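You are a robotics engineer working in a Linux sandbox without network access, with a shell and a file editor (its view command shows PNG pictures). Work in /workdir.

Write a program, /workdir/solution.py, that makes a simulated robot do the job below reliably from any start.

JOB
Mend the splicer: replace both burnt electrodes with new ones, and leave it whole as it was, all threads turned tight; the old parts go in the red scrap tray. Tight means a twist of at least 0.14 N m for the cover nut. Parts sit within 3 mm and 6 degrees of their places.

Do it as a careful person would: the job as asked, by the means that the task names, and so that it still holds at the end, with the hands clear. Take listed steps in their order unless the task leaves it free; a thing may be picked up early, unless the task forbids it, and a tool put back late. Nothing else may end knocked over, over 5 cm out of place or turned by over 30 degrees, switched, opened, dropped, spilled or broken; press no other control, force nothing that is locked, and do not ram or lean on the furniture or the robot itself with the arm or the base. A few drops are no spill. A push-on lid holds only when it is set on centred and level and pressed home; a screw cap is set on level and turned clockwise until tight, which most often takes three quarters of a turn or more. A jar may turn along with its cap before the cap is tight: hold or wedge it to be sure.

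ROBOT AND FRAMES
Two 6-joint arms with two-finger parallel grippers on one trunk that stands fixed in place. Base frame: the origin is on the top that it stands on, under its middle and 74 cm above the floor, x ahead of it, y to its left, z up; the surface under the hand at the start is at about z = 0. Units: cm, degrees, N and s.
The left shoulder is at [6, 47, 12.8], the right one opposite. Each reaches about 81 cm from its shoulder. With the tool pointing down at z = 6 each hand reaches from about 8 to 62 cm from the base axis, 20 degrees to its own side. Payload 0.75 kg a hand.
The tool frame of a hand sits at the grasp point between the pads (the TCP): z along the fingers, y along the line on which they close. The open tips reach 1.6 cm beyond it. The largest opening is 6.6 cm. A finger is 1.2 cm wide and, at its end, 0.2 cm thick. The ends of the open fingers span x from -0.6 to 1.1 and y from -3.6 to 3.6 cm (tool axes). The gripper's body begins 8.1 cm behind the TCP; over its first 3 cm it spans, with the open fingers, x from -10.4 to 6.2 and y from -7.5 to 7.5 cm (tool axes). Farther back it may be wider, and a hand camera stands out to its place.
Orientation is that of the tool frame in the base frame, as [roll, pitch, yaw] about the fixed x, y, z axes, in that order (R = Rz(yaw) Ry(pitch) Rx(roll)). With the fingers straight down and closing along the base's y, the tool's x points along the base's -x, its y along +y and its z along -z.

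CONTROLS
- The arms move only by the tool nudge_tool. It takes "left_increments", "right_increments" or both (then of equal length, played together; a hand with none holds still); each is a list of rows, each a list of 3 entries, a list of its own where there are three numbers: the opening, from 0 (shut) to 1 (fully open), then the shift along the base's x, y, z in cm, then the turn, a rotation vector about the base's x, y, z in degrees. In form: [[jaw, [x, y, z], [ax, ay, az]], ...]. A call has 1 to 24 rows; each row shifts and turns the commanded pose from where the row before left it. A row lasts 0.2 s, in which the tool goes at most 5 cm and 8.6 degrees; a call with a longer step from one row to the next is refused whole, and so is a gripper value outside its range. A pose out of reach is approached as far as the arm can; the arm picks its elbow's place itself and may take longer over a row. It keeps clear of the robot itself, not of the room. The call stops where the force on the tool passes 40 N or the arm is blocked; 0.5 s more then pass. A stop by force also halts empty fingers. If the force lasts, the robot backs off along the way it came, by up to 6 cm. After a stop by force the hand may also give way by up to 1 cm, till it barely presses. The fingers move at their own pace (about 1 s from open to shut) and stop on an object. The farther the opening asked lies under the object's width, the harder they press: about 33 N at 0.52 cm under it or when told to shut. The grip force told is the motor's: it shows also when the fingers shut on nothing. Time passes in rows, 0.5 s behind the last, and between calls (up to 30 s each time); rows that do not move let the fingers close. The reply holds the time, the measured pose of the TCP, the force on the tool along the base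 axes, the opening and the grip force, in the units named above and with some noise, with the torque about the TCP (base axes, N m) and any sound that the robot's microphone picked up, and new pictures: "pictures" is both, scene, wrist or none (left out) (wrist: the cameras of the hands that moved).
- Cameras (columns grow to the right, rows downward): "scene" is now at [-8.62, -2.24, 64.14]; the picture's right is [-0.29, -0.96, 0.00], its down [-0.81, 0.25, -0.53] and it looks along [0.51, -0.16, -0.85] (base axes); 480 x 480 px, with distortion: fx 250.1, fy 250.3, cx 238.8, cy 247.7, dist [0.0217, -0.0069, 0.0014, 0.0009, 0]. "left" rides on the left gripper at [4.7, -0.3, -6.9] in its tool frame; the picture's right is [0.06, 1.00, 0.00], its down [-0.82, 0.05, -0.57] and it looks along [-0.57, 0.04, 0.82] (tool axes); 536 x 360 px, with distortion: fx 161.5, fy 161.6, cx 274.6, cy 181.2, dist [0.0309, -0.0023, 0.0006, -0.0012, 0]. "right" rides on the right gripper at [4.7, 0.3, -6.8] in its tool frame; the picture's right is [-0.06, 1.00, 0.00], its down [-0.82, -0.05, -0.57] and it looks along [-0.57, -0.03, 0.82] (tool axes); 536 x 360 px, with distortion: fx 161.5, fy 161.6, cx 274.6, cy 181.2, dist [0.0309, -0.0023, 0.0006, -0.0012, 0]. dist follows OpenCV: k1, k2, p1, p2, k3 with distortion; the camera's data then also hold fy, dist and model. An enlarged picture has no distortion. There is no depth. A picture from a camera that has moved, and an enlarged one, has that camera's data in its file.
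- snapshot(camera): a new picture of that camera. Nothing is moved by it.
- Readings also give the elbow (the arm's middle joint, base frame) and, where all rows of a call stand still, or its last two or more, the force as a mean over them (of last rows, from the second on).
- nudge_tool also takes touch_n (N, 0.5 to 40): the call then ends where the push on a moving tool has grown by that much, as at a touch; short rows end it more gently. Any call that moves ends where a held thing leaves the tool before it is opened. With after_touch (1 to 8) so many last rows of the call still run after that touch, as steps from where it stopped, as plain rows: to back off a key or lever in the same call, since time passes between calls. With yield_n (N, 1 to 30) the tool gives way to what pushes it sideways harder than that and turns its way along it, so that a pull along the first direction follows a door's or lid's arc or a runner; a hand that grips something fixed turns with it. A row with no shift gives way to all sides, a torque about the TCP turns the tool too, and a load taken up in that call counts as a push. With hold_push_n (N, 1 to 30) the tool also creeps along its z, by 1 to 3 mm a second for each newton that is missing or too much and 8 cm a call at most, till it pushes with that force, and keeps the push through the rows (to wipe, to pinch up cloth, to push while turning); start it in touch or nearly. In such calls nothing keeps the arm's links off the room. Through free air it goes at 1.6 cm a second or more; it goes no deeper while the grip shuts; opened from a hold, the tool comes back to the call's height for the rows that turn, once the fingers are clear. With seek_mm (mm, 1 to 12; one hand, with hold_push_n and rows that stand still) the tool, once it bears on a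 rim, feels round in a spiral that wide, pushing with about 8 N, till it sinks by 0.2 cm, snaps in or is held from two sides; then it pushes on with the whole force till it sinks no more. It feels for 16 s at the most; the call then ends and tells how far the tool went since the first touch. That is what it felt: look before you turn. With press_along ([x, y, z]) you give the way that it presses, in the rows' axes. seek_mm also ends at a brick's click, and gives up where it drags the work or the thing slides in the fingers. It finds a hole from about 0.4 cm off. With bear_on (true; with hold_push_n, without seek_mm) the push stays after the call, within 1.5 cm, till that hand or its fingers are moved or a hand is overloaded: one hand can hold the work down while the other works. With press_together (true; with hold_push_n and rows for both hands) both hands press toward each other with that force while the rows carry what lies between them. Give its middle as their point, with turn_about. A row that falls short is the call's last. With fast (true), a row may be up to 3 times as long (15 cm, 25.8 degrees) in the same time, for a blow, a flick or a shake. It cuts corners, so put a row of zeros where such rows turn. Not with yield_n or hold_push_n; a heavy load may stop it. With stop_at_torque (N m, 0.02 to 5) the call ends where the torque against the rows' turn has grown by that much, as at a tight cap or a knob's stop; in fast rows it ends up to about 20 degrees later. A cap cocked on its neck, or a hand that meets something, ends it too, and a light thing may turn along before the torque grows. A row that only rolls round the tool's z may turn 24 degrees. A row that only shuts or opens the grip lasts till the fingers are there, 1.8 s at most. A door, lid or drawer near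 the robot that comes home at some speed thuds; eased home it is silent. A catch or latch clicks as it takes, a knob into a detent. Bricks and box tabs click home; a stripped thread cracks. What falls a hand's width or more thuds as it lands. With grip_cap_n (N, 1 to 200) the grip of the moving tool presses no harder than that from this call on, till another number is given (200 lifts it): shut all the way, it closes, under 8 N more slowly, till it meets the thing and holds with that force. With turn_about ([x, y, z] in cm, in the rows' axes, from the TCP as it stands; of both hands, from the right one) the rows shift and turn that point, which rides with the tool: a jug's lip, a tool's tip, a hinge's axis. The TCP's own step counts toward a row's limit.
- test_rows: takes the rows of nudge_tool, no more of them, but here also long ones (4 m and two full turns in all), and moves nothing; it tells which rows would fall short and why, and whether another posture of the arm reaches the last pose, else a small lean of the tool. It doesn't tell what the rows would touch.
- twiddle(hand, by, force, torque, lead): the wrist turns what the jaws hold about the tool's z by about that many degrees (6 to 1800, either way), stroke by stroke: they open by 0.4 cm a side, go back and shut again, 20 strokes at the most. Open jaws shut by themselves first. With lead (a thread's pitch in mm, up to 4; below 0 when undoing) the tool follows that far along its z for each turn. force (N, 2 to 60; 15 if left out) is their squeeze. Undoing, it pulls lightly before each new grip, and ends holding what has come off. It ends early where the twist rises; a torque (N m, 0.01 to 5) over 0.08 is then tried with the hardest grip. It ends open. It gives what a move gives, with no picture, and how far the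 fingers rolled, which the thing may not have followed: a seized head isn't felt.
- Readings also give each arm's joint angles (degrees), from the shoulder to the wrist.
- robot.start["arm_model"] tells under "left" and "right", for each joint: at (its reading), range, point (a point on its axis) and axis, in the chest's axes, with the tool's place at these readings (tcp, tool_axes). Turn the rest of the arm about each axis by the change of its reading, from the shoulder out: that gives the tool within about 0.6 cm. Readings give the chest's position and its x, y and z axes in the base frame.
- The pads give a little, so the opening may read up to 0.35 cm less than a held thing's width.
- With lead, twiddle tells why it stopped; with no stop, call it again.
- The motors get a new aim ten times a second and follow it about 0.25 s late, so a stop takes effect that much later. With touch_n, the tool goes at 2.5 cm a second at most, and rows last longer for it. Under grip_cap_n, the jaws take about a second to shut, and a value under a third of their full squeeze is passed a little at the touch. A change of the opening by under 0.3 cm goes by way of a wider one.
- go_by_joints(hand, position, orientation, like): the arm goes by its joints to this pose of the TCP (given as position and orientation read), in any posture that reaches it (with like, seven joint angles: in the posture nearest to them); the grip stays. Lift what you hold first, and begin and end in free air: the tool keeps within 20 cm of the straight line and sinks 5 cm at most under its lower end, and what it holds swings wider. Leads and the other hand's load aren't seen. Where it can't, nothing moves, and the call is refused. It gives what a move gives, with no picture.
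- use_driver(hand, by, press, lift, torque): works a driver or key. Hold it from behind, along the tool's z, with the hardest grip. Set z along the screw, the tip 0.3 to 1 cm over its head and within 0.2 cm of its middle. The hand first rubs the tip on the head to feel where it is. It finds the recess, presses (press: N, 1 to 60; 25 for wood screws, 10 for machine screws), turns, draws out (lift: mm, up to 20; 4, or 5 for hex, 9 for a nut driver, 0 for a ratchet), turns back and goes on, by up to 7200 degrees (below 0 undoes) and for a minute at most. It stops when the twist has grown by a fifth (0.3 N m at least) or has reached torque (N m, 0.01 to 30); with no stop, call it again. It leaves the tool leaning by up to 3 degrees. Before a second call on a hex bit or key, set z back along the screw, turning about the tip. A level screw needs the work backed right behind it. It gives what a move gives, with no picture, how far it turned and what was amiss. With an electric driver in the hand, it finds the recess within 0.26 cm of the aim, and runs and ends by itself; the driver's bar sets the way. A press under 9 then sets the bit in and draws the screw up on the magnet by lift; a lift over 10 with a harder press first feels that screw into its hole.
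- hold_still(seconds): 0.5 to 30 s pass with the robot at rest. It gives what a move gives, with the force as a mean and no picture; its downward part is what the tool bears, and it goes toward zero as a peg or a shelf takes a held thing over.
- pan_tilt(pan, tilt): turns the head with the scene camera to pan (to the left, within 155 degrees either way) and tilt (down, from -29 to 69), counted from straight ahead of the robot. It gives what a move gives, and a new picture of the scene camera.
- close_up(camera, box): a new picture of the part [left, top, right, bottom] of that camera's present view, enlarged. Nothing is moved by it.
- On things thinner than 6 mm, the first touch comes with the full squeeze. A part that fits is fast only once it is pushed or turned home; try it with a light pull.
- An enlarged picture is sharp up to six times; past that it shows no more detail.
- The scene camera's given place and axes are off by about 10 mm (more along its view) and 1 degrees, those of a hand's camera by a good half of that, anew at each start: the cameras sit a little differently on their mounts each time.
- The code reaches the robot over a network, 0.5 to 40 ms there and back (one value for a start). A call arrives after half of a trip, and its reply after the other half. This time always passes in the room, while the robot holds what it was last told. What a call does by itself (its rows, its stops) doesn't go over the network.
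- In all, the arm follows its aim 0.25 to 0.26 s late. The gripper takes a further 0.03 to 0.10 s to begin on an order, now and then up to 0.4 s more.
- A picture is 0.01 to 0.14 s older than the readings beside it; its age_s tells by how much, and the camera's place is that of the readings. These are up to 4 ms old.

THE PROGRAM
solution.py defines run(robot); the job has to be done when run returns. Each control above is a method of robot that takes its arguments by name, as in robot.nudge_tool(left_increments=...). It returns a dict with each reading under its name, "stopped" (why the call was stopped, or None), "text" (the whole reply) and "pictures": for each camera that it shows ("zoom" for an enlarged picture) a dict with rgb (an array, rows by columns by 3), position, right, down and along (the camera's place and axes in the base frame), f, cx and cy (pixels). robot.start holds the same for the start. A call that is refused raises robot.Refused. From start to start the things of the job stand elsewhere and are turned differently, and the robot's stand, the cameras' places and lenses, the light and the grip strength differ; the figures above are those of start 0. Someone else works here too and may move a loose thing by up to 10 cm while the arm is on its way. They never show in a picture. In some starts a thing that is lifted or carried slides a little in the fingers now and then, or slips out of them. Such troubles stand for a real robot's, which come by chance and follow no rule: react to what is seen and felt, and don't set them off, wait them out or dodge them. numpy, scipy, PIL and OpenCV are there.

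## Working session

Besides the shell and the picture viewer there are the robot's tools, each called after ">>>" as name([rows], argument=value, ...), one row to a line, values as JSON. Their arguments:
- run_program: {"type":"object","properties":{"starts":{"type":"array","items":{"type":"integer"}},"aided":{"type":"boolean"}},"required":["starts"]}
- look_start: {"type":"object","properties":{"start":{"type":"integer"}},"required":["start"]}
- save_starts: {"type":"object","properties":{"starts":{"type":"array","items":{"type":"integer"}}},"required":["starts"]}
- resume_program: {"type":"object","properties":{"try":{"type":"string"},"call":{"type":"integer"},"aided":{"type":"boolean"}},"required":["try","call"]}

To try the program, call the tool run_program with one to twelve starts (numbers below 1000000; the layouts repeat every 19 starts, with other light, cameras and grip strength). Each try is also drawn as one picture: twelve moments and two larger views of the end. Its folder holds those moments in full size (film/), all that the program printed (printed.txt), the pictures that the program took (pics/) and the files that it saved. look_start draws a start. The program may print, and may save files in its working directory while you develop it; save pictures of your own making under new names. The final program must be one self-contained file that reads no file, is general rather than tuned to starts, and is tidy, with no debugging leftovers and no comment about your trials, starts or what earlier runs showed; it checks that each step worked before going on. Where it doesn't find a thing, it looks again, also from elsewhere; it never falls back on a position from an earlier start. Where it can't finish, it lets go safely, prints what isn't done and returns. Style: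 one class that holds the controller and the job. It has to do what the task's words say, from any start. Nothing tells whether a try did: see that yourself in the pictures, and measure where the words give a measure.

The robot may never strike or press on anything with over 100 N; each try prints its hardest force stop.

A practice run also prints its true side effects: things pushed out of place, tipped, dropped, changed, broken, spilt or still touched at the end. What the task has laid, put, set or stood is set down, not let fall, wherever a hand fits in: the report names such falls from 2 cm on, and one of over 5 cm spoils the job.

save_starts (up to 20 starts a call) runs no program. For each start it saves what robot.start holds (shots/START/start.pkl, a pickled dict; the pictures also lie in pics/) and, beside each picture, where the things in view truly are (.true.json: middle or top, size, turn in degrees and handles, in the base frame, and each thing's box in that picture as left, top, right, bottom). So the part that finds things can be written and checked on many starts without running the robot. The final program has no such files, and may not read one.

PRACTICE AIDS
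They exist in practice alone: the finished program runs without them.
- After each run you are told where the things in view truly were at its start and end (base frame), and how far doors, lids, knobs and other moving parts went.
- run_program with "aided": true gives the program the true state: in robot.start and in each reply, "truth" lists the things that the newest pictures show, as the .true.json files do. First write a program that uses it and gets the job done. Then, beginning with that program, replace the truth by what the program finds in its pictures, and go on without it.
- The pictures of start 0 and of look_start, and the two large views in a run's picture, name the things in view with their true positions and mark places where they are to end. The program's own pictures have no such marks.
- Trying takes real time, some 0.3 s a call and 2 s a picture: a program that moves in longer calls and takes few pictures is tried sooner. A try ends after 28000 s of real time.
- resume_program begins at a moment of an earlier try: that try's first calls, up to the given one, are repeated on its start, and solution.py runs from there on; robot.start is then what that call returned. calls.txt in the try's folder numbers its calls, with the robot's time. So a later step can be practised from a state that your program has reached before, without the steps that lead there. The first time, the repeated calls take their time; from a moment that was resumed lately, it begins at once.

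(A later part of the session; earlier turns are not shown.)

>>> run_program(starts=[19,20,21,22,23,24,25,26,27,28,29,30], aided=true)

```text
start 19: the program ran to its end; ended at 17 s after 24 calls; force stops 0; side effects: none; picture: runs/025_start19/film.png
truly, at the start (base frame, cm): splicer body middle [18.7, 2.2, 6.3], turned -89.0 degrees; new electrode middle [11.6, -15.7, 0.6], turned -150.0 degrees; new electrode middle [24.8, -9.0, 0.6], turned -50.0 degrees; wind hood middle [18.8, 2.2, 12.9], turned -89.0 degrees; red scrap tray top [19.5, -27.0, 0.4], turned -90.0 degrees; leaflet middle [39.8, -12.6, 13.3], turned -91.0 degrees; red scrap tray middle [19.5, -27.0, 1.3], turned -90.0 degrees; electrode holder middle [6.0, -23.5, 0.5], turned -90.0 degrees
truly, at the end (base frame, cm): splicer body middle [18.7, 2.2, 6.3], turned -89.0 degrees; new electrode middle [11.6, -15.7, 0.6], turned -150.0 degrees; new electrode middle [24.8, -9.0, 0.6], turned -50.0 degrees; wind hood middle [18.8, 2.2, 12.9], turned -89.0 degrees; red scrap tray top [19.5, -27.0, 0.4], turned -90.0 degrees; red scrap tray middle [19.5, -27.0, 1.3], turned -90.0 degrees; leaflet middle [39.8, -12.6, 13.3], turned -91.0 degrees
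 4.3 [34.03, 46.8, 32.94] [179.9, -0.1, 179.9] F [-3.3, 0.2, -4.8] T [-0.08, -0.15, -0.03] w 6.59 0.0 
 8.5 [33.88, -46.97, 32.96] [-180.0, -0.2, -180.0] F [-0.8, 0.2, -2.5] T [-0.03, 0.08, -0.03] w 6.59 0.1 
{'stopped': None, 'text': "right hand would fall short: row 2, 3, 4 (row 2: the arm would meet the robot's body; short by 8.2 cm and 0.0 degrees; no clear posture reaches the last pose from here)", 'right hand would fall short': "row 2, 3, 4 (row 2: the arm would meet the robot's body; short by 8.2 cm and 0.0 degrees; no clear posture reaches the last pose from here)", 'truth': [{'name': 'splicer body', 'centre': [18.7, 2.2, 6.3], 'size': [14.8, 15.0, 12.6], 'yaw': -89.0, 'tilt': 0, 'foot_top_z': [0.0, 12.6]}, {'name': 'new electrode', 'centre': [11.6, -15.7, 0.6], 'size': [1.2, 3.2, 1.2], 'yaw': -150.0, 'tilt': 0, 'foot_top_z': [0.0, 1.2]}, {'name': 'new electrode', 'centre': [24.8, -9.0, 0.6], 'size': [1.2, 3.2, 1.2], 'yaw': -50.0, 'tilt': 0, 'foot_top_z': [0.0, 1.2]}, {'name': 'wind hood', 'centre': [18.8, 2.2, 12.9], 'size': [10.4, 9.6, 5.7], 'yaw': -89.0, 'tilt': 0, 'foot_top_z': [10.0, 15.7]}, {'name': 'red scrap tray', 'top': [19.5, -27.0, 0.4], 'size': [11.4, 8.4], 'yaw': -90.0}, {'name': 'red scrap tray', 'centre': [19.5, -27.0, 1.3], 'size': [12.0, 9.0, 2.5], 'yaw': -90.0, 'tilt': 0, 'foot_top_z': [0.0, 2.5]}, {'name': 'leaflet', 'centre': [39.8, -12.6, 13.3], 'size': [42.0, 19.3, 26.5], 'yaw': -91.0, 'tilt': 0, 'foot_top_z': [0.0, 26.5]}]}
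{'stopped': None, 'text': 'every row is in reach', 'every row is in reach': '', 'truth': [{'name': 'splicer body', 'centre': [18.7, 2.2, 6.3], 'size': [14.8, 15.0, 12.6], 'yaw': -89.0, 'tilt': 0, 'foot_top_z': [0.0, 12.6]}, {'name': 'new electrode', 'centre': [11.6, -15.7, 0.6], 'size': [1.2, 3.2, 1.2], 'yaw': -150.0, 'tilt': 0, 'foot_top_z': [0.0, 1.2]}, {'name': 'new electrode', 'centre': [24.8, -9.0, 0.6], 'size': [1.2, 3.2, 1.2], 'yaw': -50.0, 'tilt': 0, 'foot_top_z': [0.0, 1.2]}, {'name': 'wind hood', 'centre': [18.8, 2.2, 12.9], 'size': [10.4, 9.6, 5.7], 'yaw': -89.0, 'tilt': 0, 'foot_top_z': [10.0, 15.7]}, {'name': 'red scrap tray', 'top': [19.5, -27.0, 0.4], 'size': [11.4, 8.4], 'yaw': -90.0}, {'name': 'red scrap tray', 'centre': [19.5, -27.0, 1.3], 'size': [12.0, 9.0, 2.5], 'yaw': -90.0, 'tilt': 0, 'foot_top_z': [0.0, 2.5]}, {'name': 'leaflet', 'centre': [39.8, -12.6, 13.3], 'size': [42.0, 19.3, 26.5], 'yaw': -91.0, 'tilt': 0, 'foot_top_z': [0.0, 26.5]}]}

start 20: the program ran to its end; ended at 18 s after 24 calls; force stops 0; side effects: none; picture: runs/025_start20/film.png
truly, at the start (base frame, cm): splicer body middle [19.3, -7.7, 6.3], turned -99.0 degrees; new electrode middle [8.0, -19.5, 0.6], turned -98.0 degrees; new electrode middle [2.2, -11.0, 0.6], turned 139.0 degrees; wind hood middle [19.4, -7.7, 12.9], turned -99.0 degrees; red scrap tray top [18.5, -27.0, 0.4], turned -76.0 degrees; red scrap tray middle [18.5, -27.0, 1.3], turned -76.0 degrees; electrode holder middle [6.0, -28.5, 0.5], turned -90.0 degrees; leaflet middle [43.8, -5.0, 13.3], turned -94.0 degrees
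truly, at the end (base frame, cm): splicer body middle [19.3, -7.7, 6.3], turned -99.0 degrees; new electrode middle [8.0, -19.5, 0.6], turned -98.0 degrees; new electrode middle [2.2, -11.0, 0.6], turned 139.0 degrees; wind hood middle [19.4, -7.7, 12.9], turned -99.0 degrees; red scrap tray top [18.5, -27.0, 0.4], turned -76.0 degrees; red scrap tray middle [18.5, -27.0, 1.3], turned -76.0 degrees
 4.3 [34.11, 47.01, 32.86] [-179.8, -0.2, 180.0] F [3.0, -0.3, -1.8] T [-0.03, -0.22, -0.02] w 6.6 0.1 
 8.5 [33.82, -47.01, 33.05] [179.9, 0.2, -179.8] F [-5.5, 0.6, -7.7] T [0.01, -0.24, 0.02] w 6.6 0.0 
{'stopped': None, 'text': "right hand would fall short: row 2, 3, 4 (row 2: the arm would meet the robot's body; short by 8.3 cm and 0.0 degrees; no clear posture reaches the last pose from here)", 'right hand would fall short': "row 2, 3, 4 (row 2: the arm would meet the robot's body; short by 8.3 cm and 0.0 degrees; no clear posture reaches the last pose from here)", 'truth': [{'name': 'splicer body', 'centre': [19.3, -7.7, 6.3], 'size': [14.8, 15.0, 12.6], 'yaw': -99.0, 'tilt': 0, 'foot_top_z': [0.0, 12.6]}, {'name': 'new electrode', 'centre': [8.0, -19.5, 0.6], 'size': [1.2, 3.2, 1.2], 'yaw': -98.0, 'tilt': 0, 'foot_top_z': [0.0, 1.2]}, {'name': 'new electrode', 'centre': [2.2, -11.0, 0.6], 'size': [1.2, 3.2, 1.2], 'yaw': 139.0, 'tilt': 0, 'foot_top_z': [0.0, 1.2]}, {'name': 'wind hood', 'centre': [19.4, -7.7, 12.9], 'size': [10.4, 9.6, 5.7], 'yaw': -99.0, 'tilt': 0, 'foot_top_z': [10.0, 15.7]}, {'name': 'red scrap tray', 'top': [18.5, -27.0, 0.4], 'size': [11.4, 8.4], 'yaw': -76.0}, {'name': 'red scrap tray', 'centre': [18.5, -27.0, 1.3], 'size': [12.0, 9.0, 2.5], 'yaw': -76.0, 'tilt': 0, 'foot_top_z': [0.0, 2.5]}]}
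{'stopped': None, 'text': 'every row is in reach', 'every row is in reach': '', 'truth': [{'name': 'splicer body', 'centre': [19.3, -7.7, 6.3], 'size': [14.8, 15.0, 12.6], 'yaw': -99.0, 'tilt': 0, 'foot_top_z': [0.0, 12.6]}, {'name': 'new electrode', 'centre': [8.0, -19.5, 0.6], 'size': [1.2, 3.2, 1.2], 'yaw': -98.0, 'tilt': 0, 'foot_top_z': [0.0, 1.2]}, {'name': 'new electrode', 'centre': [2.2, -11.0, 0.6], 'size': [1.2, 3.2, 1.2], 'yaw': 139.0, 'tilt': 0, 'foot_top_z': [0.0, 1.2]}, {'name': 'wind hood', 'centre': [19.4, -7.7, 12.9], 'size': [10.4, 9.6, 5.7], 'yaw': -99.0, 'tilt': 0, 'foot_top_z': [10.0, 15.7]}, {'name': 'red scrap tray', 'top': [18.5, -27.0, 0.4], 'size': [11.4, 8.4], 'yaw': -76.0}, {'name': 'red scrap tray', 'centre': [18.5, -27.0, 1.3], 'size': [12.0, 9.0, 2.5], 'yaw': -76.0, 'tilt': 0, 'foot_top_z': [0.0, 2.5]}]}

start 21: the program ran to its end; ended at 18 s after 24 calls; force stops 0; side effects: none; picture: runs/025_start21/film.png
truly, at the start (base frame, cm): splicer body middle [15.5, -3.4, 6.3], turned -88.0 degrees; new electrode middle [8.1, -21.6, 1.2], turned 24.0 degrees; new electrode middle [6.9, -35.0, 0.6], turned 37.0 degrees; wind hood middle [15.6, -3.4, 12.9], turned -88.0 degrees; red scrap tray top [19.5, -27.0, 0.4], turned -90.0 degrees; leaflet middle [44.7, -5.6, 13.3], turned -84.0 degrees; red scrap tray middle [19.5, -27.0, 1.3], turned -90.0 degrees; electrode holder middle [5.5, -23.2, 0.5], turned -57.0 degrees
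truly, at the end (base frame, cm): splicer body middle [15.5, -3.4, 6.3], turned -88.0 degrees; new electrode middle [8.1, -21.6, 1.2], turned 24.0 degrees; new electrode middle [6.9, -35.0, 0.6], turned 37.0 degrees; wind hood middle [15.6, -3.4, 12.9], turned -88.0 degrees; red scrap tray top [19.5, -27.0, 0.4], turned -90.0 degrees; red scrap tray middle [19.5, -27.0, 1.3], turned -90.0 degrees
 4.5 [34.29, 46.96, 32.98] [-179.9, -0.2, 179.9] F [5.8, 0.9, 2.7] T [-0.02, -0.22, 0.01] w 6.6 0.1 
 8.8 [34.11, -46.89, 33.0] [-180.0, 0.0, -179.8] F [5.8, 0.0, 4.1] T [0.02, 0.19, -0.05] w 6.6 0.0 
{'stopped': None, 'text': "right hand would fall short: row 2, 3, 4 (row 2: the arm would meet the robot's body; short by 8.3 cm and 0.0 degrees; no clear posture reaches the last pose from here)", 'right hand would fall short': "row 2, 3, 4 (row 2: the arm would meet the robot's body; short by 8.3 cm and 0.0 degrees; no clear posture reaches the last pose from here)", 'truth': [{'name': 'splicer body', 'centre': [15.5, -3.4, 6.3], 'size': [14.8, 15.0, 12.6], 'yaw': -88.0, 'tilt': 0, 'foot_top_z': [0.0, 12.6]}, {'name': 'new electrode', 'centre': [8.1, -21.6, 1.2], 'size': [1.2, 3.2, 1.2], 'yaw': 24.0, 'tilt': 0, 'foot_top_z': [0.6, 1.8]}, {'name': 'new electrode', 'centre': [6.9, -35.0, 0.6], 'size': [1.2, 3.2, 1.2], 'yaw': 37.0, 'tilt': 0, 'foot_top_z': [0.0, 1.2]}, {'name': 'wind hood', 'centre': [15.6, -3.4, 12.9], 'size': [10.4, 9.6, 5.7], 'yaw': -88.0, 'tilt': 0, 'foot_top_z': [10.0, 15.7]}, {'name': 'red scrap tray', 'top': [19.5, -27.0, 0.4], 'size': [11.4, 8.4], 'yaw': -90.0}, {'name': 'red scrap tray', 'centre': [19.5, -27.0, 1.3], 'size': [12.0, 9.0, 2.5], 'yaw': -90.0, 'tilt': 0, 'foot_top_z': [0.0, 2.5]}]}
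{'stopped': None, 'text': 'every row is in reach', 'every row is in reach': '', 'truth': [{'name': 'splicer body', 'centre': [15.5, -3.4, 6.3], 'size': [14.8, 15.0, 12.6], 'yaw': -88.0, 'tilt': 0, 'foot_top_z': [0.0, 12.6]}, {'name': 'new electrode', 'centre': [8.1, -21.6, 1.2], 'size': [1.2, 3.2, 1.2], 'yaw': 24.0, 'tilt': 0, 'foot_top_z': [0.6, 1.8]}, {'name': 'new electrode', 'centre': [6.9, -35.0, 0.6], 'size': [1.2, 3.2, 1.2], 'yaw': 37.0, 'tilt': 0, 'foot_top_z': [0.0, 1.2]}, {'name': 'wind hood', 'centre': [15.6, -3.4, 12.9], 'size': [10.4, 9.6, 5.7], 'yaw': -88.0, 'tilt': 0, 'foot_top_z': [10.0, 15.7]}, {'name': 'red scrap tray', 'top': [19.5, -27.0, 0.4], 'size': [11.4, 8.4], 'yaw': -90.0}, {'name': 'red scrap tray', 'centre': [19.5, -27.0, 1.3], 'size': [12.0, 9.0, 2.5], 'yaw': -90.0, 'tilt': 0, 'foot_top_z': [0.0, 2.5]}]}

start 22: the program ran to its end; ended at 17 s after 23 calls; force stops 0; side effects: none; picture: runs/025_start22/film.png
truly, at the start (base frame, cm): splicer body middle [15.3, -5.4, 6.3], turned 83.0 degrees; new electrode middle [27.2, 27.4, 0.6], turned 71.0 degrees; new electrode middle [6.9, 8.1, 1.2], turned 104.0 degrees; wind hood middle [15.2, -5.4, 12.9], turned 83.0 degrees; red scrap tray top [5.5, 22.0, 0.4], turned 90.0 degrees; electrode holder middle [10.8, 8.8, 0.5], turned 87.0 degrees; red scrap tray middle [5.5, 22.0, 1.3], turned 90.0 degrees
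truly, at the end (base frame, cm): splicer body middle [15.3, -5.4, 6.3], turned 83.0 degrees; new electrode middle [27.2, 27.4, 0.6], turned 71.0 degrees; new electrode middle [6.9, 8.1, 1.2], turned 104.0 degrees; wind hood middle [15.2, -5.4, 12.9], turned 83.0 degrees; red scrap tray top [5.5, 22.0, 0.4], turned 90.0 degrees
 4.3 [34.09, 46.94, 32.92] [180.0, 0.0, -179.8] F [7.9, 0.7, 3.0] T [-0.11, 0.16, -0.02] w 6.59 0.0 
 8.5 [34.23, -47.15, 32.94] [-180.0, -0.1, 180.0] F [7.6, 0.4, 5.4] T [-0.09, -0.07, -0.04] w 6.59 0.2 
{'stopped': None, 'text': "right hand would fall short: row 2, 3, 4 (row 2: the arm would meet the robot's body; short by 8.3 cm and 0.0 degrees; no clear posture reaches the last pose from here)", 'right hand would fall short': "row 2, 3, 4 (row 2: the arm would meet the robot's body; short by 8.3 cm and 0.0 degrees; no clear posture reaches the last pose from here)", 'truth': [{'name': 'splicer body', 'centre': [15.3, -5.4, 6.3], 'size': [14.8, 15.0, 12.6], 'yaw': 83.0, 'tilt': 0, 'foot_top_z': [0.0, 12.6]}, {'name': 'new electrode', 'centre': [27.2, 27.4, 0.6], 'size': [1.2, 3.2, 1.2], 'yaw': 71.0, 'tilt': 0, 'foot_top_z': [0.0, 1.2]}, {'name': 'new electrode', 'centre': [6.9, 8.1, 1.2], 'size': [1.2, 3.2, 1.2], 'yaw': 104.0, 'tilt': 0, 'foot_top_z': [0.6, 1.8]}, {'name': 'wind hood', 'centre': [15.2, -5.4, 12.9], 'size': [10.4, 9.6, 5.7], 'yaw': 83.0, 'tilt': 0, 'foot_top_z': [10.0, 15.7]}, {'name': 'red scrap tray', 'top': [5.5, 22.0, 0.4], 'size': [11.4, 8.4], 'yaw': 90.0}]}
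{'stopped': None, 'text': 'every row is in reach', 'every row is in reach': '', 'truth': [{'name': 'splicer body', 'centre': [15.3, -5.4, 6.3], 'size': [14.8, 15.0, 12.6], 'yaw': 83.0, 'tilt': 0, 'foot_top_z': [0.0, 12.6]}, {'name': 'new electrode', 'centre': [27.2, 27.4, 0.6], 'size': [1.2, 3.2, 1.2], 'yaw': 71.0, 'tilt': 0, 'foot_top_z': [0.0, 1.2]}, {'name': 'new electrode', 'centre': [6.9, 8.1, 1.2], 'size': [1.2, 3.2, 1.2], 'yaw': 104.0, 'tilt': 0, 'foot_top_z': [0.6, 1.8]}, {'name': 'wind hood', 'centre': [15.2, -5.4, 12.9], 'size': [10.4, 9.6, 5.7], 'yaw': 83.0, 'tilt': 0, 'foot_top_z': [10.0, 15.7]}, {'name': 'red scrap tray', 'top': [5.5, 22.0, 0.4], 'size': [11.4, 8.4], 'yaw': 90.0}]}

start 23: the program ran to its end; ended at 17 s after 23 calls; force stops 0; side effects: none; picture: runs/025_start23/film.png
truly, at the start (base frame, cm): splicer body middle [16.2, 5.2, 6.3], turned -75.0 degrees; new electrode middle [-2.0, -34.3, 0.6], turned 149.0 degrees; new electrode middle [-7.2, -25.6, 0.6], turned 25.0 degrees; wind hood middle [16.3, 5.3, 12.9], turned -75.0 degrees; red scrap tray top [15.5, -18.3, 0.4], turned 62.0 degrees; leaflet middle [40.3, 0.1, 13.3], turned -94.0 degrees; red scrap tray middle [15.5, -18.3, 1.3], turned 62.0 degrees; electrode holder middle [1.0, -23.5, 0.5], turned -90.0 degrees
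truly, at the end (base frame, cm): splicer body middle [16.2, 5.2, 6.3], turned -75.0 degrees; new electrode middle [-2.0, -34.3, 0.6], turned 149.0 degrees; new electrode middle [-7.2, -25.6, 0.6], turned 25.0 degrees; wind hood middle [16.3, 5.3, 12.9], turned -75.0 degrees; red scrap tray top [15.5, -18.3, 0.4], turned 62.0 degrees
 4.4 [34.19, 47.08, 32.97] [-179.9, 0.1, -179.9] F [8.1, 0.5, 5.6] T [-0.01, 0.07, -0.01] w 6.61 0.1 
 8.6 [33.71, -46.98, 33.12] [180.0, 0.1, 179.8] F [-5.6, 0.3, -4.1] T [-0.06, 0.23, -0.01] w 6.61 0.0 
{'stopped': None, 'text': "right hand would fall short: row 2, 3, 4 (row 2: the arm would meet the robot's body; short by 8.3 cm and 0.0 degrees; no clear posture reaches the last pose from here)", 'right hand would fall short': "row 2, 3, 4 (row 2: the arm would meet the robot's body; short by 8.3 cm and 0.0 degrees; no clear posture reaches the last pose from here)", 'truth': [{'name': 'splicer body', 'centre': [16.2, 5.2, 6.3], 'size': [14.8, 15.0, 12.6], 'yaw': -75.0, 'tilt': 0, 'foot_top_z': [0.0, 12.6]}, {'name': 'new electrode', 'centre': [-2.0, -34.3, 0.6], 'size': [1.2, 3.2, 1.2], 'yaw': 149.0, 'tilt': 0, 'foot_top_z': [0.0, 1.2]}, {'name': 'new electrode', 'centre': [-7.2, -25.6, 0.6], 'size': [1.2, 3.2, 1.2], 'yaw': 25.0, 'tilt': 0, 'foot_top_z': [0.0, 1.2]}, {'name': 'wind hood', 'centre': [16.3, 5.3, 12.9], 'size': [10.4, 9.6, 5.7], 'yaw': -75.0, 'tilt': 0, 'foot_top_z': [10.0, 15.7]}, {'name': 'red scrap tray', 'top': [15.5, -18.3, 0.4], 'size': [11.4, 8.4], 'yaw': 62.0}]}
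{'stopped': None, 'text': 'every row is in reach', 'every row is in reach': '', 'truth': [{'name': 'splicer body', 'centre': [16.2, 5.2, 6.3], 'size': [14.8, 15.0, 12.6], 'yaw': -75.0, 'tilt': 0, 'foot_top_z': [0.0, 12.6]}, {'name': 'new electrode', 'centre': [-2.0, -34.3, 0.6], 'size': [1.2, 3.2, 1.2], 'yaw': 149.0, 'tilt': 0, 'foot_top_z': [0.0, 1.2]}, {'name': 'new electrode', 'centre': [-7.2, -25.6, 0.6], 'size': [1.2, 3.2, 1.2], 'yaw': 25.0, 'tilt': 0, 'foot_top_z': [0.0, 1.2]}, {'name': 'wind hood', 'centre': [16.3, 5.3, 12.9], 'size': [10.4, 9.6, 5.7], 'yaw': -75.0, 'tilt': 0, 'foot_top_z': [10.0, 15.7]}, {'name': 'red scrap tray', 'top': [15.5, -18.3, 0.4], 'size': [11.4, 8.4], 'yaw': 62.0}]}

start 24: the program ran to its end; ended at 18 s after 23 calls; force stops 0; side effects: none; picture: runs/025_start24/film.png
truly, at the start (base frame, cm): splicer body middle [17.4, 3.2, 6.3], turned -34.0 degrees; new electrode middle [8.6, -35.0, 0.6], turned 145.0 degrees; new electrode middle [-1.8, -35.9, 0.6], turned 145.0 degrees; wind hood middle [17.5, 3.2, 12.9], turned -34.0 degrees; red scrap tray top [20.0, -19.0, 0.4], turned 3.0 degrees; leaflet middle [41.4, -14.1, 13.3], turned -90.0 degrees; red scrap tray middle [20.0, -19.0, 1.3], turned 3.0 degrees; electrode holder middle [6.0, -23.5, 0.5], turned -90.0 degrees
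truly, at the end (base frame, cm): splicer body middle [17.4, 3.2, 6.3], turned -34.0 degrees; new electrode middle [8.6, -35.0, 0.6], turned 145.0 degrees; new electrode middle [-1.8, -35.9, 0.6], turned 145.0 degrees; wind hood middle [17.5, 3.2, 12.9], turned -34.0 degrees; red scrap tray top [20.0, -19.0, 0.4], turned 3.0 degrees; leaflet middle [41.4, -14.1, 13.3], turned -90.0 degrees
 4.3 [34.09, 47.07, 33.08] [180.0, 0.0, -179.9] F [6.7, 0.1, 4.4] T [-0.15, 0.01, 0.0] w 6.6 0.0 
 8.6 [34.16, -46.94, 33.18] [179.9, 0.1, 180.0] F [7.3, -0.4, 6.3] T [-0.1, 0.27, -0.06] w 6.6 0.0 
{'stopped': None, 'text': "right hand would fall short: row 2, 3, 4 (row 2: the arm would meet the robot's body; short by 8.3 cm and 0.0 degrees; no clear posture reaches the last pose from here)", 'right hand would fall short': "row 2, 3, 4 (row 2: the arm would meet the robot's body; short by 8.3 cm and 0.0 degrees; no clear posture reaches the last pose from here)", 'truth': [{'name': 'splicer body', 'centre': [17.4, 3.2, 6.3], 'size': [14.8, 15.0, 12.6], 'yaw': -34.0, 'tilt': 0, 'foot_top_z': [0.0, 12.6]}, {'name': 'new electrode', 'centre': [8.6, -35.0, 0.6], 'size': [1.2, 3.2, 1.2], 'yaw': 145.0, 'tilt': 0, 'foot_top_z': [0.0, 1.2]}, {'name': 'new electrode', 'centre': [-1.8, -35.9, 0.6], 'size': [1.2, 3.2, 1.2], 'yaw': 145.0, 'tilt': 0, 'foot_top_z': [0.0, 1.2]}, {'name': 'wind hood', 'centre': [17.5, 3.2, 12.9], 'size': [10.4, 9.6, 5.7], 'yaw': -34.0, 'tilt': 0, 'foot_top_z': [10.0, 15.7]}, {'name': 'red scrap tray', 'top': [20.0, -19.0, 0.4], 'size': [11.4, 8.4], 'yaw': 3.0}, {'name': 'leaflet', 'centre': [41.4, -14.1, 13.3], 'size': [42.0, 19.3, 26.5], 'yaw': -90.0, 'tilt': 0, 'foot_top_z': [0.0, 26.5]}]}
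{'stopped': None, 'text': 'every row is in reach', 'every row is in reach': '', 'truth': [{'name': 'splicer body', 'centre': [17.4, 3.2, 6.3], 'size': [14.8, 15.0, 12.6], 'yaw': -34.0, 'tilt': 0, 'foot_top_z': [0.0, 12.6]}, {'name': 'new electrode', 'centre': [8.6, -35.0, 0.6], 'size': [1.2, 3.2, 1.2], 'yaw': 145.0, 'tilt': 0, 'foot_top_z': [0.0, 1.2]}, {'name': 'new electrode', 'centre': [-1.8, -35.9, 0.6], 'size': [1.2, 3.2, 1.2], 'yaw': 145.0, 'tilt': 0, 'foot_top_z': [0.0, 1.2]}, {'name': 'wind hood', 'centre': [17.5, 3.2, 12.9], 'size': [10.4, 9.6, 5.7], 'yaw': -34.0, 'tilt': 0, 'foot_top_z': [10.0, 15.7]}, {'name': 'red scrap tray', 'top': [20.0, -19.0, 0.4], 'size': [11.4, 8.4], 'yaw': 3.0}, {'name': 'leaflet', 'centre': [41.4, -14.1, 13.3], 'size': [42.0, 19.3, 26.5], 'yaw': -90.0, 'tilt': 0, 'foot_top_z': [0.0, 26.5]}]}

start 25: the program ran to its end; ended at 18 s after 24 calls; force stops 0; side effects: none; picture: runs/025_start25/film.png
truly, at the start (base frame, cm): splicer body middle [16.7, -5.4, 6.3], turned -101.0 degrees; new electrode middle [-2.5, -30.0, 0.6], turned -141.0 degrees; new electrode middle [11.6, -21.4, 0.6], turned -16.0 degrees; wind hood middle [16.8, -5.4, 12.9], turned -101.0 degrees; red scrap tray top [19.5, -27.0, 0.4], turned -90.0 degrees; red scrap tray middle [19.5, -27.0, 1.3], turned -90.0 degrees; leaflet middle [43.7, -0.7, 13.3], turned -90.0 degrees; electrode holder middle [6.0, -23.5, 0.5], turned -90.0 degrees
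truly, at the end (base frame, cm): splicer body middle [16.7, -5.4, 6.3], turned -101.0 degrees; new electrode middle [-2.5, -30.0, 0.6], turned -141.0 degrees; new electrode middle [11.6, -21.4, 0.6], turned -16.0 degrees; wind hood middle [16.8, -5.4, 12.9], turned -101.0 degrees; red scrap tray top [19.5, -27.0, 0.4], turned -90.0 degrees; red scrap tray middle [19.5, -27.0, 1.3], turned -90.0 degrees
 4.3 [33.92, 46.99, 33.05] [179.9, -0.1, 179.9] F [-1.4, 0.8, -2.7] T [-0.02, 0.03, 0.02] w 6.59 0.0 
 8.5 [34.1, -47.0, 32.95] [179.9, -0.1, 180.0] F [4.6, -0.4, 2.7] T [0.07, 0.01, -0.03] w 6.59 0.1 
{'stopped': None, 'text': "right hand would fall short: row 2, 3, 4 (row 2: the arm would meet the robot's body; short by 8.3 cm and 0.0 degrees; no clear posture reaches the last pose from here)", 'right hand would fall short': "row 2, 3, 4 (row 2: the arm would meet the robot's body; short by 8.3 cm and 0.0 degrees; no clear posture reaches the last pose from here)", 'truth': [{'name': 'splicer body', 'centre': [16.7, -5.4, 6.3], 'size': [14.8, 15.0, 12.6], 'yaw': -101.0, 'tilt': 0, 'foot_top_z': [0.0, 12.6]}, {'name': 'new electrode', 'centre': [-2.5, -30.0, 0.6], 'size': [1.2, 3.2, 1.2], 'yaw': -141.0, 'tilt': 0, 'foot_top_z': [0.0, 1.2]}, {'name': 'new electrode', 'centre': [11.6, -21.4, 0.6], 'size': [1.2, 3.2, 1.2], 'yaw': -16.0, 'tilt': 0, 'foot_top_z': [0.0, 1.2]}, {'name': 'wind hood', 'centre': [16.8, -5.4, 12.9], 'size': [10.4, 9.6, 5.7], 'yaw': -101.0, 'tilt': 0, 'foot_top_z': [10.0, 15.7]}, {'name': 'red scrap tray', 'top': [19.5, -27.0, 0.4], 'size': [11.4, 8.4], 'yaw': -90.0}, {'name': 'red scrap tray', 'centre': [19.5, -27.0, 1.3], 'size': [12.0, 9.0, 2.5], 'yaw': -90.0, 'tilt': 0, 'foot_top_z': [0.0, 2.5]}]}
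{'stopped': None, 'text': 'every row is in reach', 'every row is in reach': '', 'truth': [{'name': 'splicer body', 'centre': [16.7, -5.4, 6.3], 'size': [14.8, 15.0, 12.6], 'yaw': -101.0, 'tilt': 0, 'foot_top_z': [0.0, 12.6]}, {'name': 'new electrode', 'centre': [-2.5, -30.0, 0.6], 'size': [1.2, 3.2, 1.2], 'yaw': -141.0, 'tilt': 0, 'foot_top_z': [0.0, 1.2]}, {'name': 'new electrode', 'centre': [11.6, -21.4, 0.6], 'size': [1.2, 3.2, 1.2], 'yaw': -16.0, 'tilt': 0, 'foot_top_z': [0.0, 1.2]}, {'name': 'wind hood', 'centre': [16.8, -5.4, 12.9], 'size': [10.4, 9.6, 5.7], 'yaw': -101.0, 'tilt': 0, 'foot_top_z': [10.0, 15.7]}, {'name': 'red scrap tray', 'top': [19.5, -27.0, 0.4], 'size': [11.4, 8.4], 'yaw': -90.0}, {'name': 'red scrap tray', 'centre': [19.5, -27.0, 1.3], 'size': [12.0, 9.0, 2.5], 'yaw': -90.0, 'tilt': 0, 'foot_top_z': [0.0, 2.5]}]}

start 26: the program ran to its end; ended at 18 s after 24 calls; force stops 0; side effects: none; picture: runs/025_start26/film.png
truly, at the start (base frame, cm): splicer body middle [19.3, -8.9, 6.3], turned -107.0 degrees; new electrode middle [-0.5, -35.5, 0.6], turned 75.0 degrees; new electrode middle [1.4, -23.5, 0.6], turned 175.0 degrees; wind hood middle [19.4, -9.0, 12.9], turned -107.0 degrees; red scrap tray top [19.5, -32.0, 0.4], turned -90.0 degrees; red scrap tray middle [19.5, -32.0, 1.3], turned -90.0 degrees; electrode holder middle [6.0, -28.5, 0.5], turned -90.0 degrees; leaflet middle [47.2, -11.9, 13.3], turned -94.0 degrees
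truly, at the end (base frame, cm): splicer body middle [19.3, -8.9, 6.3], turned -107.0 degrees; new electrode middle [-0.5, -35.5, 0.6], turned 75.0 degrees; new electrode middle [1.4, -23.5, 0.6], turned 175.0 degrees; wind hood middle [19.4, -9.0, 12.9], turned -107.0 degrees; red scrap tray top [19.5, -32.0, 0.4], turned -90.0 degrees; red scrap tray middle [19.5, -32.0, 1.3], turned -90.0 degrees; leaflet middle [47.2, -11.9, 13.3], turned -94.0 degrees
 4.3 [34.17, 47.01, 32.98] [179.9, -0.1, 179.9] F [7.2, -0.7, 5.9] T [0.06, 0.17, 0.07] w 6.59 0.0 
 8.5 [33.9, -47.03, 33.01] [179.9, 0.1, -179.8] F [-0.8, 0.6, -1.1] T [0.03, 0.03, 0.01] w 6.59 0.0 
{'stopped': None, 'text': "right hand would fall short: row 2, 3, 4 (row 2: the arm would meet the robot's body; short by 8.3 cm and 0.0 degrees; no clear posture reaches the last pose from here)", 'right hand would fall short': "row 2, 3, 4 (row 2: the arm would meet the robot's body; short by 8.3 cm and 0.0 degrees; no clear posture reaches the last pose from here)", 'truth': [{'name': 'splicer body', 'centre': [19.3, -8.9, 6.3], 'size': [14.8, 15.0, 12.6], 'yaw': -107.0, 'tilt': 0, 'foot_top_z': [0.0, 12.6]}, {'name': 'new electrode', 'centre': [-0.5, -35.5, 0.6], 'size': [1.2, 3.2, 1.2], 'yaw': 75.0, 'tilt': 0, 'foot_top_z': [0.0, 1.2]}, {'name': 'new electrode', 'centre': [1.4, -23.5, 0.6], 'size': [1.2, 3.2, 1.2], 'yaw': 175.0, 'tilt': 0, 'foot_top_z': [0.0, 1.2]}, {'name': 'wind hood', 'centre': [19.4, -9.0, 12.9], 'size': [10.4, 9.6, 5.7], 'yaw': -107.0, 'tilt': 0, 'foot_top_z': [10.0, 15.7]}, {'name': 'red scrap tray', 'top': [19.5, -32.0, 0.4], 'size': [11.4, 8.4], 'yaw': -90.0}, {'name': 'red scrap tray', 'centre': [19.5, -32.0, 1.3], 'size': [12.0, 9.0, 2.5], 'yaw': -90.0, 'tilt': 0, 'foot_top_z': [0.0, 2.5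]}, {'name': 'leaflet', 'centre': [47.2, -11.9, 13.3], 'size': [42.0, 19.3, 26.5], 'yaw': -94.0, 'tilt': 0, 'foot_top_z': [0.0, 26.5]}]}
{'stopped': None, 'text': 'every row is in reach', 'every row is in reach': '', 'truth': [{'name': 'splicer body', 'centre': [19.3, -8.9, 6.3], 'size': [14.8, 15.0, 12.6], 'yaw': -107.0, 'tilt': 0, 'foot_top_z': [0.0, 12.6]}, {'name': 'new electrode', 'centre': [-0.5, -35.5, 0.6], 'size': [1.2, 3.2, 1.2], 'yaw': 75.0, 'tilt': 0, 'foot_top_z': [0.0, 1.2]}, {'name': 'new electrode', 'centre': [1.4, -23.5, 0.6], 'size': [1.2, 3.2, 1.2], 'yaw': 175.0, 'tilt': 0, 'foot_top_z': [0.0, 1.2]}, {'name': 'wind hood', 'centre': [19.4, -9.0, 12.9], 'size': [10.4, 9.6, 5.7], 'yaw': -107.0, 'tilt': 0, 'foot_top_z': [10.0, 15.7]}, {'name': 'red scrap tray', 'top': [19.5, -32.0, 0.4], 'size': [11.4, 8.4], 'yaw': -90.0}, {'name': 'red scrap tray', 'centre': [19.5, -32.0, 1.3], 'size': [12.0, 9.0, 2.5], 'yaw': -90.0, 'tilt': 0, 'foot_top_z': [0.0, 2.5]}, {'name': 'leaflet', 'centre': [47.2, -11.9, 13.3], 'size': [42.0, 19.3, 26.5], 'yaw': -94.0, 'tilt': 0, 'foot_top_z': [0.0, 26.5]}]}

start 27: the program ran to its end; ended at 18 s after 24 calls; force stops 0; side effects: none; picture: runs/025_start27/film.png
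truly, at the start (base frame, cm): splicer body middle [16.4, 4.7, 6.3], turned -81.0 degrees; new electrode middle [7.5, -10.9, 0.6], turned 175.0 degrees; new electrode middle [7.5, -31.8, 0.6], turned 51.0 degrees; wind hood middle [16.5, 4.7, 12.9], turned -81.0 degrees; red scrap tray top [19.5, -27.0, 0.4], turned -90.0 degrees; leaflet middle [41.8, -15.6, 13.3], turned -86.0 degrees; red scrap tray middle [19.5, -27.0, 1.3], turned -90.0 degrees; electrode holder middle [6.0, -23.5, 0.5], turned -90.0 degrees
truly, at the end (base frame, cm): splicer body middle [16.4, 4.7, 6.3], turned -81.0 degrees; new electrode middle [7.5, -10.9, 0.6], turned 175.0 degrees; new electrode middle [7.5, -31.8, 0.6], turned 51.0 degrees; wind hood middle [16.5, 4.7, 12.9], turned -81.0 degrees; red scrap tray top [19.5, -27.0, 0.4], turned -90.0 degrees; leaflet middle [41.8, -15.6, 13.3], turned -86.0 degrees; red scrap tray middle [19.5, -27.0, 1.3], turned -90.0 degrees
 4.3 [34.09, 46.92, 32.99] [-179.9, -0.3, -179.9] F [-2.6, 0.8, -5.6] T [0.09, -0.32, 0.05] w 6.59 0.0 
 8.7 [33.73, -47.17, 33.22] [-180.0, -0.1, -179.9] F [-6.1, -0.2, -7.2] T [0.03, -0.29, -0.05] w 6.59 0.0 
{'stopped': None, 'text': "right hand would fall short: row 2, 3, 4 (row 2: the arm would meet the robot's body; short by 8.3 cm and 0.0 degrees; no clear posture reaches the last pose from here)", 'right hand would fall short': "row 2, 3, 4 (row 2: the arm would meet the robot's body; short by 8.3 cm and 0.0 degrees; no clear posture reaches the last pose from here)", 'truth': [{'name': 'splicer body', 'centre': [16.4, 4.7, 6.3], 'size': [14.8, 15.0, 12.6], 'yaw': -81.0, 'tilt': 0, 'foot_top_z': [0.0, 12.6]}, {'name': 'new electrode', 'centre': [7.5, -10.9, 0.6], 'size': [1.2, 3.2, 1.2], 'yaw': 175.0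, 'tilt': 0, 'foot_top_z': [0.0, 1.2]}, {'name': 'new electrode', 'centre': [7.5, -31.8, 0.6], 'size': [1.2, 3.2, 1.2], 'yaw': 51.0, 'tilt': 0, 'foot_top_z': [0.0, 1.2]}, {'name': 'wind hood', 'centre': [16.5, 4.7, 12.9], 'size': [10.4, 9.6, 5.7], 'yaw': -81.0, 'tilt': 0, 'foot_top_z': [10.0, 15.7]}, {'name': 'red scrap tray', 'top': [19.5, -27.0, 0.4], 'size': [11.4, 8.4], 'yaw': -90.0}, {'name': 'leaflet', 'centre': [41.8, -15.6, 13.3], 'size': [42.0, 19.3, 26.5], 'yaw': -86.0, 'tilt': 0, 'foot_top_z': [0.0, 26.5]}, {'name': 'red scrap tray', 'centre': [19.5, -27.0, 1.3], 'size': [12.0, 9.0, 2.5], 'yaw': -90.0, 'tilt': 0, 'foot_top_z': [0.0, 2.5]}]}
{'stopped': None, 'text': 'every row is in reach', 'every row is in reach': '', 'truth': [{'name': 'splicer body', 'centre': [16.4, 4.7, 6.3], 'size': [14.8, 15.0, 12.6], 'yaw': -81.0, 'tilt': 0, 'foot_top_z': [0.0, 12.6]}, {'name': 'new electrode', 'centre': [7.5, -10.9, 0.6], 'size': [1.2, 3.2, 1.2], 'yaw': 175.0, 'tilt': 0, 'foot_top_z': [0.0, 1.2]}, {'name': 'new electrode', 'centre': [7.5, -31.8, 0.6], 'size': [1.2, 3.2, 1.2], 'yaw': 51.0, 'tilt': 0, 'foot_top_z': [0.0, 1.2]}, {'name': 'wind hood', 'centre': [16.5, 4.7, 12.9], 'size': [10.4, 9.6, 5.7], 'yaw': -81.0, 'tilt': 0, 'foot_top_z': [10.0, 15.7]}, {'name': 'red scrap tray', 'top': [19.5, -27.0, 0.4], 'size': [11.4, 8.4], 'yaw': -90.0}, {'name': 'leaflet', 'centre': [41.8, -15.6, 13.3], 'size': [42.0, 19.3, 26.5], 'yaw': -86.0, 'tilt': 0, 'foot_top_z': [0.0, 26.5]}, {'name': 'red scrap tray', 'centre': [19.5, -27.0, 1.3], 'size': [12.0, 9.0, 2.5], 'yaw': -90.0, 'tilt': 0, 'foot_top_z': [0.0, 2.5]}]}

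start 28: the program ran to its end; ended at 17 s after 24 calls; force stops 0; side effects: none; picture: runs/025_start28/film.png
truly, at the start (base frame, cm): splicer body middle [17.5, -4.4, 6.3], turned -58.0 degrees; new electrode middle [4.2, -31.1, 0.6], turned -97.0 degrees; new electrode middle [-1.5, -22.6, 0.6], turned 115.0 degrees; wind hood middle [17.5, -4.3, 12.9], turned -58.0 degrees; red scrap tray top [19.0, -22.1, 0.4], turned 167.0 degrees; leaflet middle [46.7, -10.6, 13.3], turned -83.0 degrees; red scrap tray middle [19.0, -22.1, 1.3], turned 167.0 degrees; electrode holder middle [6.0, -23.5, 0.5], turned -90.0 degrees
truly, at the end (base frame, cm): splicer body middle [17.5, -4.4, 6.3], turned -58.0 degrees; new electrode middle [4.2, -31.1, 0.6], turned -97.0 degrees; new electrode middle [-1.5, -22.6, 0.6], turned 115.0 degrees; wind hood middle [17.5, -4.3, 12.9], turned -58.0 degrees; red scrap tray top [19.0, -22.1, 0.4], turned 167.0 degrees; red scrap tray middle [19.0, -22.1, 1.3], turned 167.0 degrees
 4.3 [34.2, 46.95, 33.06] [-180.0, 0.1, 180.0] F [6.6, -0.4, 5.1] T [-0.01, 0.09, -0.02] w 6.59 0.0 
 8.6 [34.07, -47.14, 32.93] [179.9, -0.1, -179.9] F [0.5, 0.2, -1.6] T [-0.05, -0.18, -0.05] w 6.59 0.0 
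{'stopped': None, 'text': "right hand would fall short: row 2, 3, 4 (row 2: the arm would meet the robot's body; short by 8.3 cm and 0.0 degrees; no clear posture reaches the last pose from here)", 'right hand would fall short': "row 2, 3, 4 (row 2: the arm would meet the robot's body; short by 8.3 cm and 0.0 degrees; no clear posture reaches the last pose from here)", 'truth': [{'name': 'splicer body', 'centre': [17.5, -4.4, 6.3], 'size': [14.8, 15.0, 12.6], 'yaw': -58.0, 'tilt': 0, 'foot_top_z': [0.0, 12.6]}, {'name': 'new electrode', 'centre': [4.2, -31.1, 0.6], 'size': [1.2, 3.2, 1.2], 'yaw': -97.0, 'tilt': 0, 'foot_top_z': [0.0, 1.2]}, {'name': 'new electrode', 'centre': [-1.5, -22.6, 0.6], 'size': [1.2, 3.2, 1.2], 'yaw': 115.0, 'tilt': 0, 'foot_top_z': [0.0, 1.2]}, {'name': 'wind hood', 'centre': [17.5, -4.3, 12.9], 'size': [10.4, 9.6, 5.7], 'yaw': -58.0, 'tilt': 0, 'foot_top_z': [10.0, 15.7]}, {'name': 'red scrap tray', 'top': [19.0, -22.1, 0.4], 'size': [11.4, 8.4], 'yaw': 167.0}, {'name': 'red scrap tray', 'centre': [19.0, -22.1, 1.3], 'size': [12.0, 9.0, 2.5], 'yaw': 167.0, 'tilt': 0, 'foot_top_z': [0.0, 2.5]}]}
{'stopped': None, 'text': 'every row is in reach', 'every row is in reach': '', 'truth': [{'name': 'splicer body', 'centre': [17.5, -4.4, 6.3], 'size': [14.8, 15.0, 12.6], 'yaw': -58.0, 'tilt': 0, 'foot_top_z': [0.0, 12.6]}, {'name': 'new electrode', 'centre': [4.2, -31.1, 0.6], 'size': [1.2, 3.2, 1.2], 'yaw': -97.0, 'tilt': 0, 'foot_top_z': [0.0, 1.2]}, {'name': 'new electrode', 'centre': [-1.5, -22.6, 0.6], 'size': [1.2, 3.2, 1.2], 'yaw': 115.0, 'tilt': 0, 'foot_top_z': [0.0, 1.2]}, {'name': 'wind hood', 'centre': [17.5, -4.3, 12.9], 'size': [10.4, 9.6, 5.7], 'yaw': -58.0, 'tilt': 0, 'foot_top_z': [10.0, 15.7]}, {'name': 'red scrap tray', 'top': [19.0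, -22.1, 0.4], 'size': [11.4, 8.4], 'yaw': 167.0}, {'name': 'red scrap tray', 'centre': [19.0, -22.1, 1.3], 'size': [12.0, 9.0, 2.5], 'yaw': 167.0, 'tilt': 0, 'foot_top_z': [0.0, 2.5]}]}

start 29: the program ran to its end; ended at 17 s after 25 calls; force stops 0; side effects: none; picture: runs/025_start29/film.png
truly, at the start (base frame, cm): splicer body middle [23.4, 8.4, 6.3], turned 90.0 degrees; new electrode middle [32.4, 25.3, 0.6], turned -78.0 degrees; new electrode middle [6.1, 7.6, 0.6], turned 162.0 degrees; wind hood middle [23.3, 8.4, 12.9], turned 90.0 degrees; red scrap tray top [10.5, 27.0, 0.4], turned 90.0 degrees; electrode holder middle [24.0, 23.5, 0.5], turned 90.0 degrees; red scrap tray middle [10.5, 27.0, 1.3], turned 90.0 degrees
truly, at the end (base frame, cm): splicer body middle [23.4, 8.4, 6.3], turned 90.0 degrees; new electrode middle [32.4, 25.3, 0.6], turned -78.0 degrees; new electrode middle [6.1, 7.6, 0.6], turned 162.0 degrees; wind hood middle [23.3, 8.4, 12.9], turned 90.0 degrees; red scrap tray top [10.5, 27.0, 0.4], turned 90.0 degrees; electrode holder middle [24.0, 23.5, 0.5], turned 90.0 degrees; red scrap tray middle [10.5, 27.0, 1.3], turned 90.0 degrees
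 4.3 [34.17, 46.9, 32.91] [-179.9, -0.1, -179.8] F [7.7, -0.8, 4.7] T [-0.07, 0.02, -0.01] w 6.6 0.0 
 8.6 [34.07, -46.95, 33.05] [179.8, 0.1, -179.9] F [1.8, 0.5, -0.7] T [-0.06, -0.12, -0.03] w 6.6 0.1 
{'stopped': None, 'text': "right hand would fall short: row 2, 3, 4 (row 2: the arm would meet the robot's body; short by 8.3 cm and 0.0 degrees; no clear posture reaches the last pose from here)", 'right hand would fall short': "row 2, 3, 4 (row 2: the arm would meet the robot's body; short by 8.3 cm and 0.0 degrees; no clear posture reaches the last pose from here)", 'truth': [{'name': 'splicer body', 'centre': [23.4, 8.4, 6.3], 'size': [14.8, 15.0, 12.6], 'yaw': 90.0, 'tilt': 0, 'foot_top_z': [0.0, 12.6]}, {'name': 'new electrode', 'centre': [32.4, 25.3, 0.6], 'size': [1.2, 3.2, 1.2], 'yaw': -78.0, 'tilt': 0, 'foot_top_z': [0.0, 1.2]}, {'name': 'new electrode', 'centre': [6.1, 7.6, 0.6], 'size': [1.2, 3.2, 1.2], 'yaw': 162.0, 'tilt': 0, 'foot_top_z': [0.0, 1.2]}, {'name': 'wind hood', 'centre': [23.3, 8.4, 12.9], 'size': [10.4, 9.6, 5.7], 'yaw': 90.0, 'tilt': 0, 'foot_top_z': [10.0, 15.7]}, {'name': 'red scrap tray', 'top': [10.5, 27.0, 0.4], 'size': [11.4, 8.4], 'yaw': 90.0}, {'name': 'electrode holder', 'centre': [24.0, 23.5, 0.5], 'size': [8.0, 7.2, 1.0], 'yaw': 90.0, 'tilt': 0, 'foot_top_z': [0.0, 1.0]}, {'name': 'red scrap tray', 'centre': [10.5, 27.0, 1.3], 'size': [12.0, 9.0, 2.5], 'yaw': 90.0, 'tilt': 0, 'foot_top_z': [0.0, 2.5]}]}
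{'stopped': None, 'text': 'every row is in reach', 'every row is in reach': '', 'truth': [{'name': 'splicer body', 'centre': [23.4, 8.4, 6.3], 'size': [14.8, 15.0, 12.6], 'yaw': 90.0, 'tilt': 0, 'foot_top_z': [0.0, 12.6]}, {'name': 'new electrode', 'centre': [32.4, 25.3, 0.6], 'size': [1.2, 3.2, 1.2], 'yaw': -78.0, 'tilt': 0, 'foot_top_z': [0.0, 1.2]}, {'name': 'new electrode', 'centre': [6.1, 7.6, 0.6], 'size': [1.2, 3.2, 1.2], 'yaw': 162.0, 'tilt': 0, 'foot_top_z': [0.0, 1.2]}, {'name': 'wind hood', 'centre': [23.3, 8.4, 12.9], 'size': [10.4, 9.6, 5.7], 'yaw': 90.0, 'tilt': 0, 'foot_top_z': [10.0, 15.7]}, {'name': 'red scrap tray', 'top': [10.5, 27.0, 0.4], 'size': [11.4, 8.4], 'yaw': 90.0}, {'name': 'electrode holder', 'centre': [24.0, 23.5, 0.5], 'size': [8.0, 7.2, 1.0], 'yaw': 90.0, 'tilt': 0, 'foot_top_z': [0.0, 1.0]}, {'name': 'red scrap tray', 'centre': [10.5, 27.0, 1.3], 'size': [12.0, 9.0, 2.5], 'yaw': 90.0, 'tilt': 0, 'foot_top_z': [0.0, 2.5]}]}

start 30: the program ran to its end; ended at 17 s after 23 calls; force stops 0; side effects: none; picture: runs/025_start30/film.png
truly, at the start (base frame, cm): splicer body middle [14.2, -5.8, 6.3], turned -97.0 degrees; new electrode middle [5.7, -26.3, 0.6], turned 141.0 degrees; new electrode middle [-3.7, -9.8, 0.6], turned -63.0 degrees; wind hood middle [14.3, -5.8, 12.9], turned -97.0 degrees; red scrap tray top [14.5, -22.0, 0.4], turned -90.0 degrees; red scrap tray middle [14.5, -22.0, 1.3], turned -90.0 degrees
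truly, at the end (base frame, cm): splicer body middle [14.2, -5.8, 6.3], turned -97.0 degrees; new electrode middle [5.7, -26.3, 0.6], turned 141.0 degrees; new electrode middle [-3.7, -9.8, 0.6], turned -63.0 degrees; wind hood middle [14.3, -5.8, 12.9], turned -97.0 degrees; red scrap tray top [14.5, -22.0, 0.4], turned -90.0 degrees
 4.3 [33.84, 47.15, 33.04] [179.9, 0.1, 180.0] F [-5.6, 1.0, -5.6] T [-0.06, -0.1, 0.0] w 6.59 0.0 
 8.5 [33.92, -46.81, 33.0] [179.9, -0.2, 179.9] F [-1.6, 0.7, -3.4] T [0.08, -0.25, -0.02] w 6.59 0.1 
{'stopped': None, 'text': "right hand would fall short: row 2, 3, 4 (row 2: the arm would meet the robot's body; short by 8.3 cm and 0.0 degrees; no clear posture reaches the last pose from here)", 'right hand would fall short': "row 2, 3, 4 (row 2: the arm would meet the robot's body; short by 8.3 cm and 0.0 degrees; no clear posture reaches the last pose from here)", 'truth': [{'name': 'splicer body', 'centre': [14.2, -5.8, 6.3], 'size': [14.8, 15.0, 12.6], 'yaw': -97.0, 'tilt': 0, 'foot_top_z': [0.0, 12.6]}, {'name': 'new electrode', 'centre': [5.7, -26.3, 0.6], 'size': [1.2, 3.2, 1.2], 'yaw': 141.0, 'tilt': 0, 'foot_top_z': [0.0, 1.2]}, {'name': 'new electrode', 'centre': [-3.7, -9.8, 0.6], 'size': [1.2, 3.2, 1.2], 'yaw': -63.0, 'tilt': 0, 'foot_top_z': [0.0, 1.2]}, {'name': 'wind hood', 'centre': [14.3, -5.8, 12.9], 'size': [10.4, 9.6, 5.7], 'yaw': -97.0, 'tilt': 0, 'foot_top_z': [10.0, 15.7]}, {'name': 'red scrap tray', 'top': [14.5, -22.0, 0.4], 'size': [11.4, 8.4], 'yaw': -90.0}]}
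{'stopped': None, 'text': 'every row is in reach', 'every row is in reach': '', 'truth': [{'name': 'splicer body', 'centre': [14.2, -5.8, 6.3], 'size': [14.8, 15.0, 12.6], 'yaw': -97.0, 'tilt': 0, 'foot_top_z': [0.0, 12.6]}, {'name': 'new electrode', 'centre': [5.7, -26.3, 0.6], 'size': [1.2, 3.2, 1.2], 'yaw': 141.0, 'tilt': 0, 'foot_top_z': [0.0, 1.2]}, {'name': 'new electrode', 'centre': [-3.7, -9.8, 0.6], 'size': [1.2, 3.2, 1.2], 'yaw': -63.0, 'tilt': 0, 'foot_top_z': [0.0, 1.2]}, {'name': 'wind hood', 'centre': [14.3, -5.8, 12.9], 'size': [10.4, 9.6, 5.7], 'yaw': -97.0, 'tilt': 0, 'foot_top_z': [10.0, 15.7]}, {'name': 'red scrap tray', 'top': [14.5, -22.0, 0.4], 'size': [11.4, 8.4], 'yaw': -90.0}]}
```

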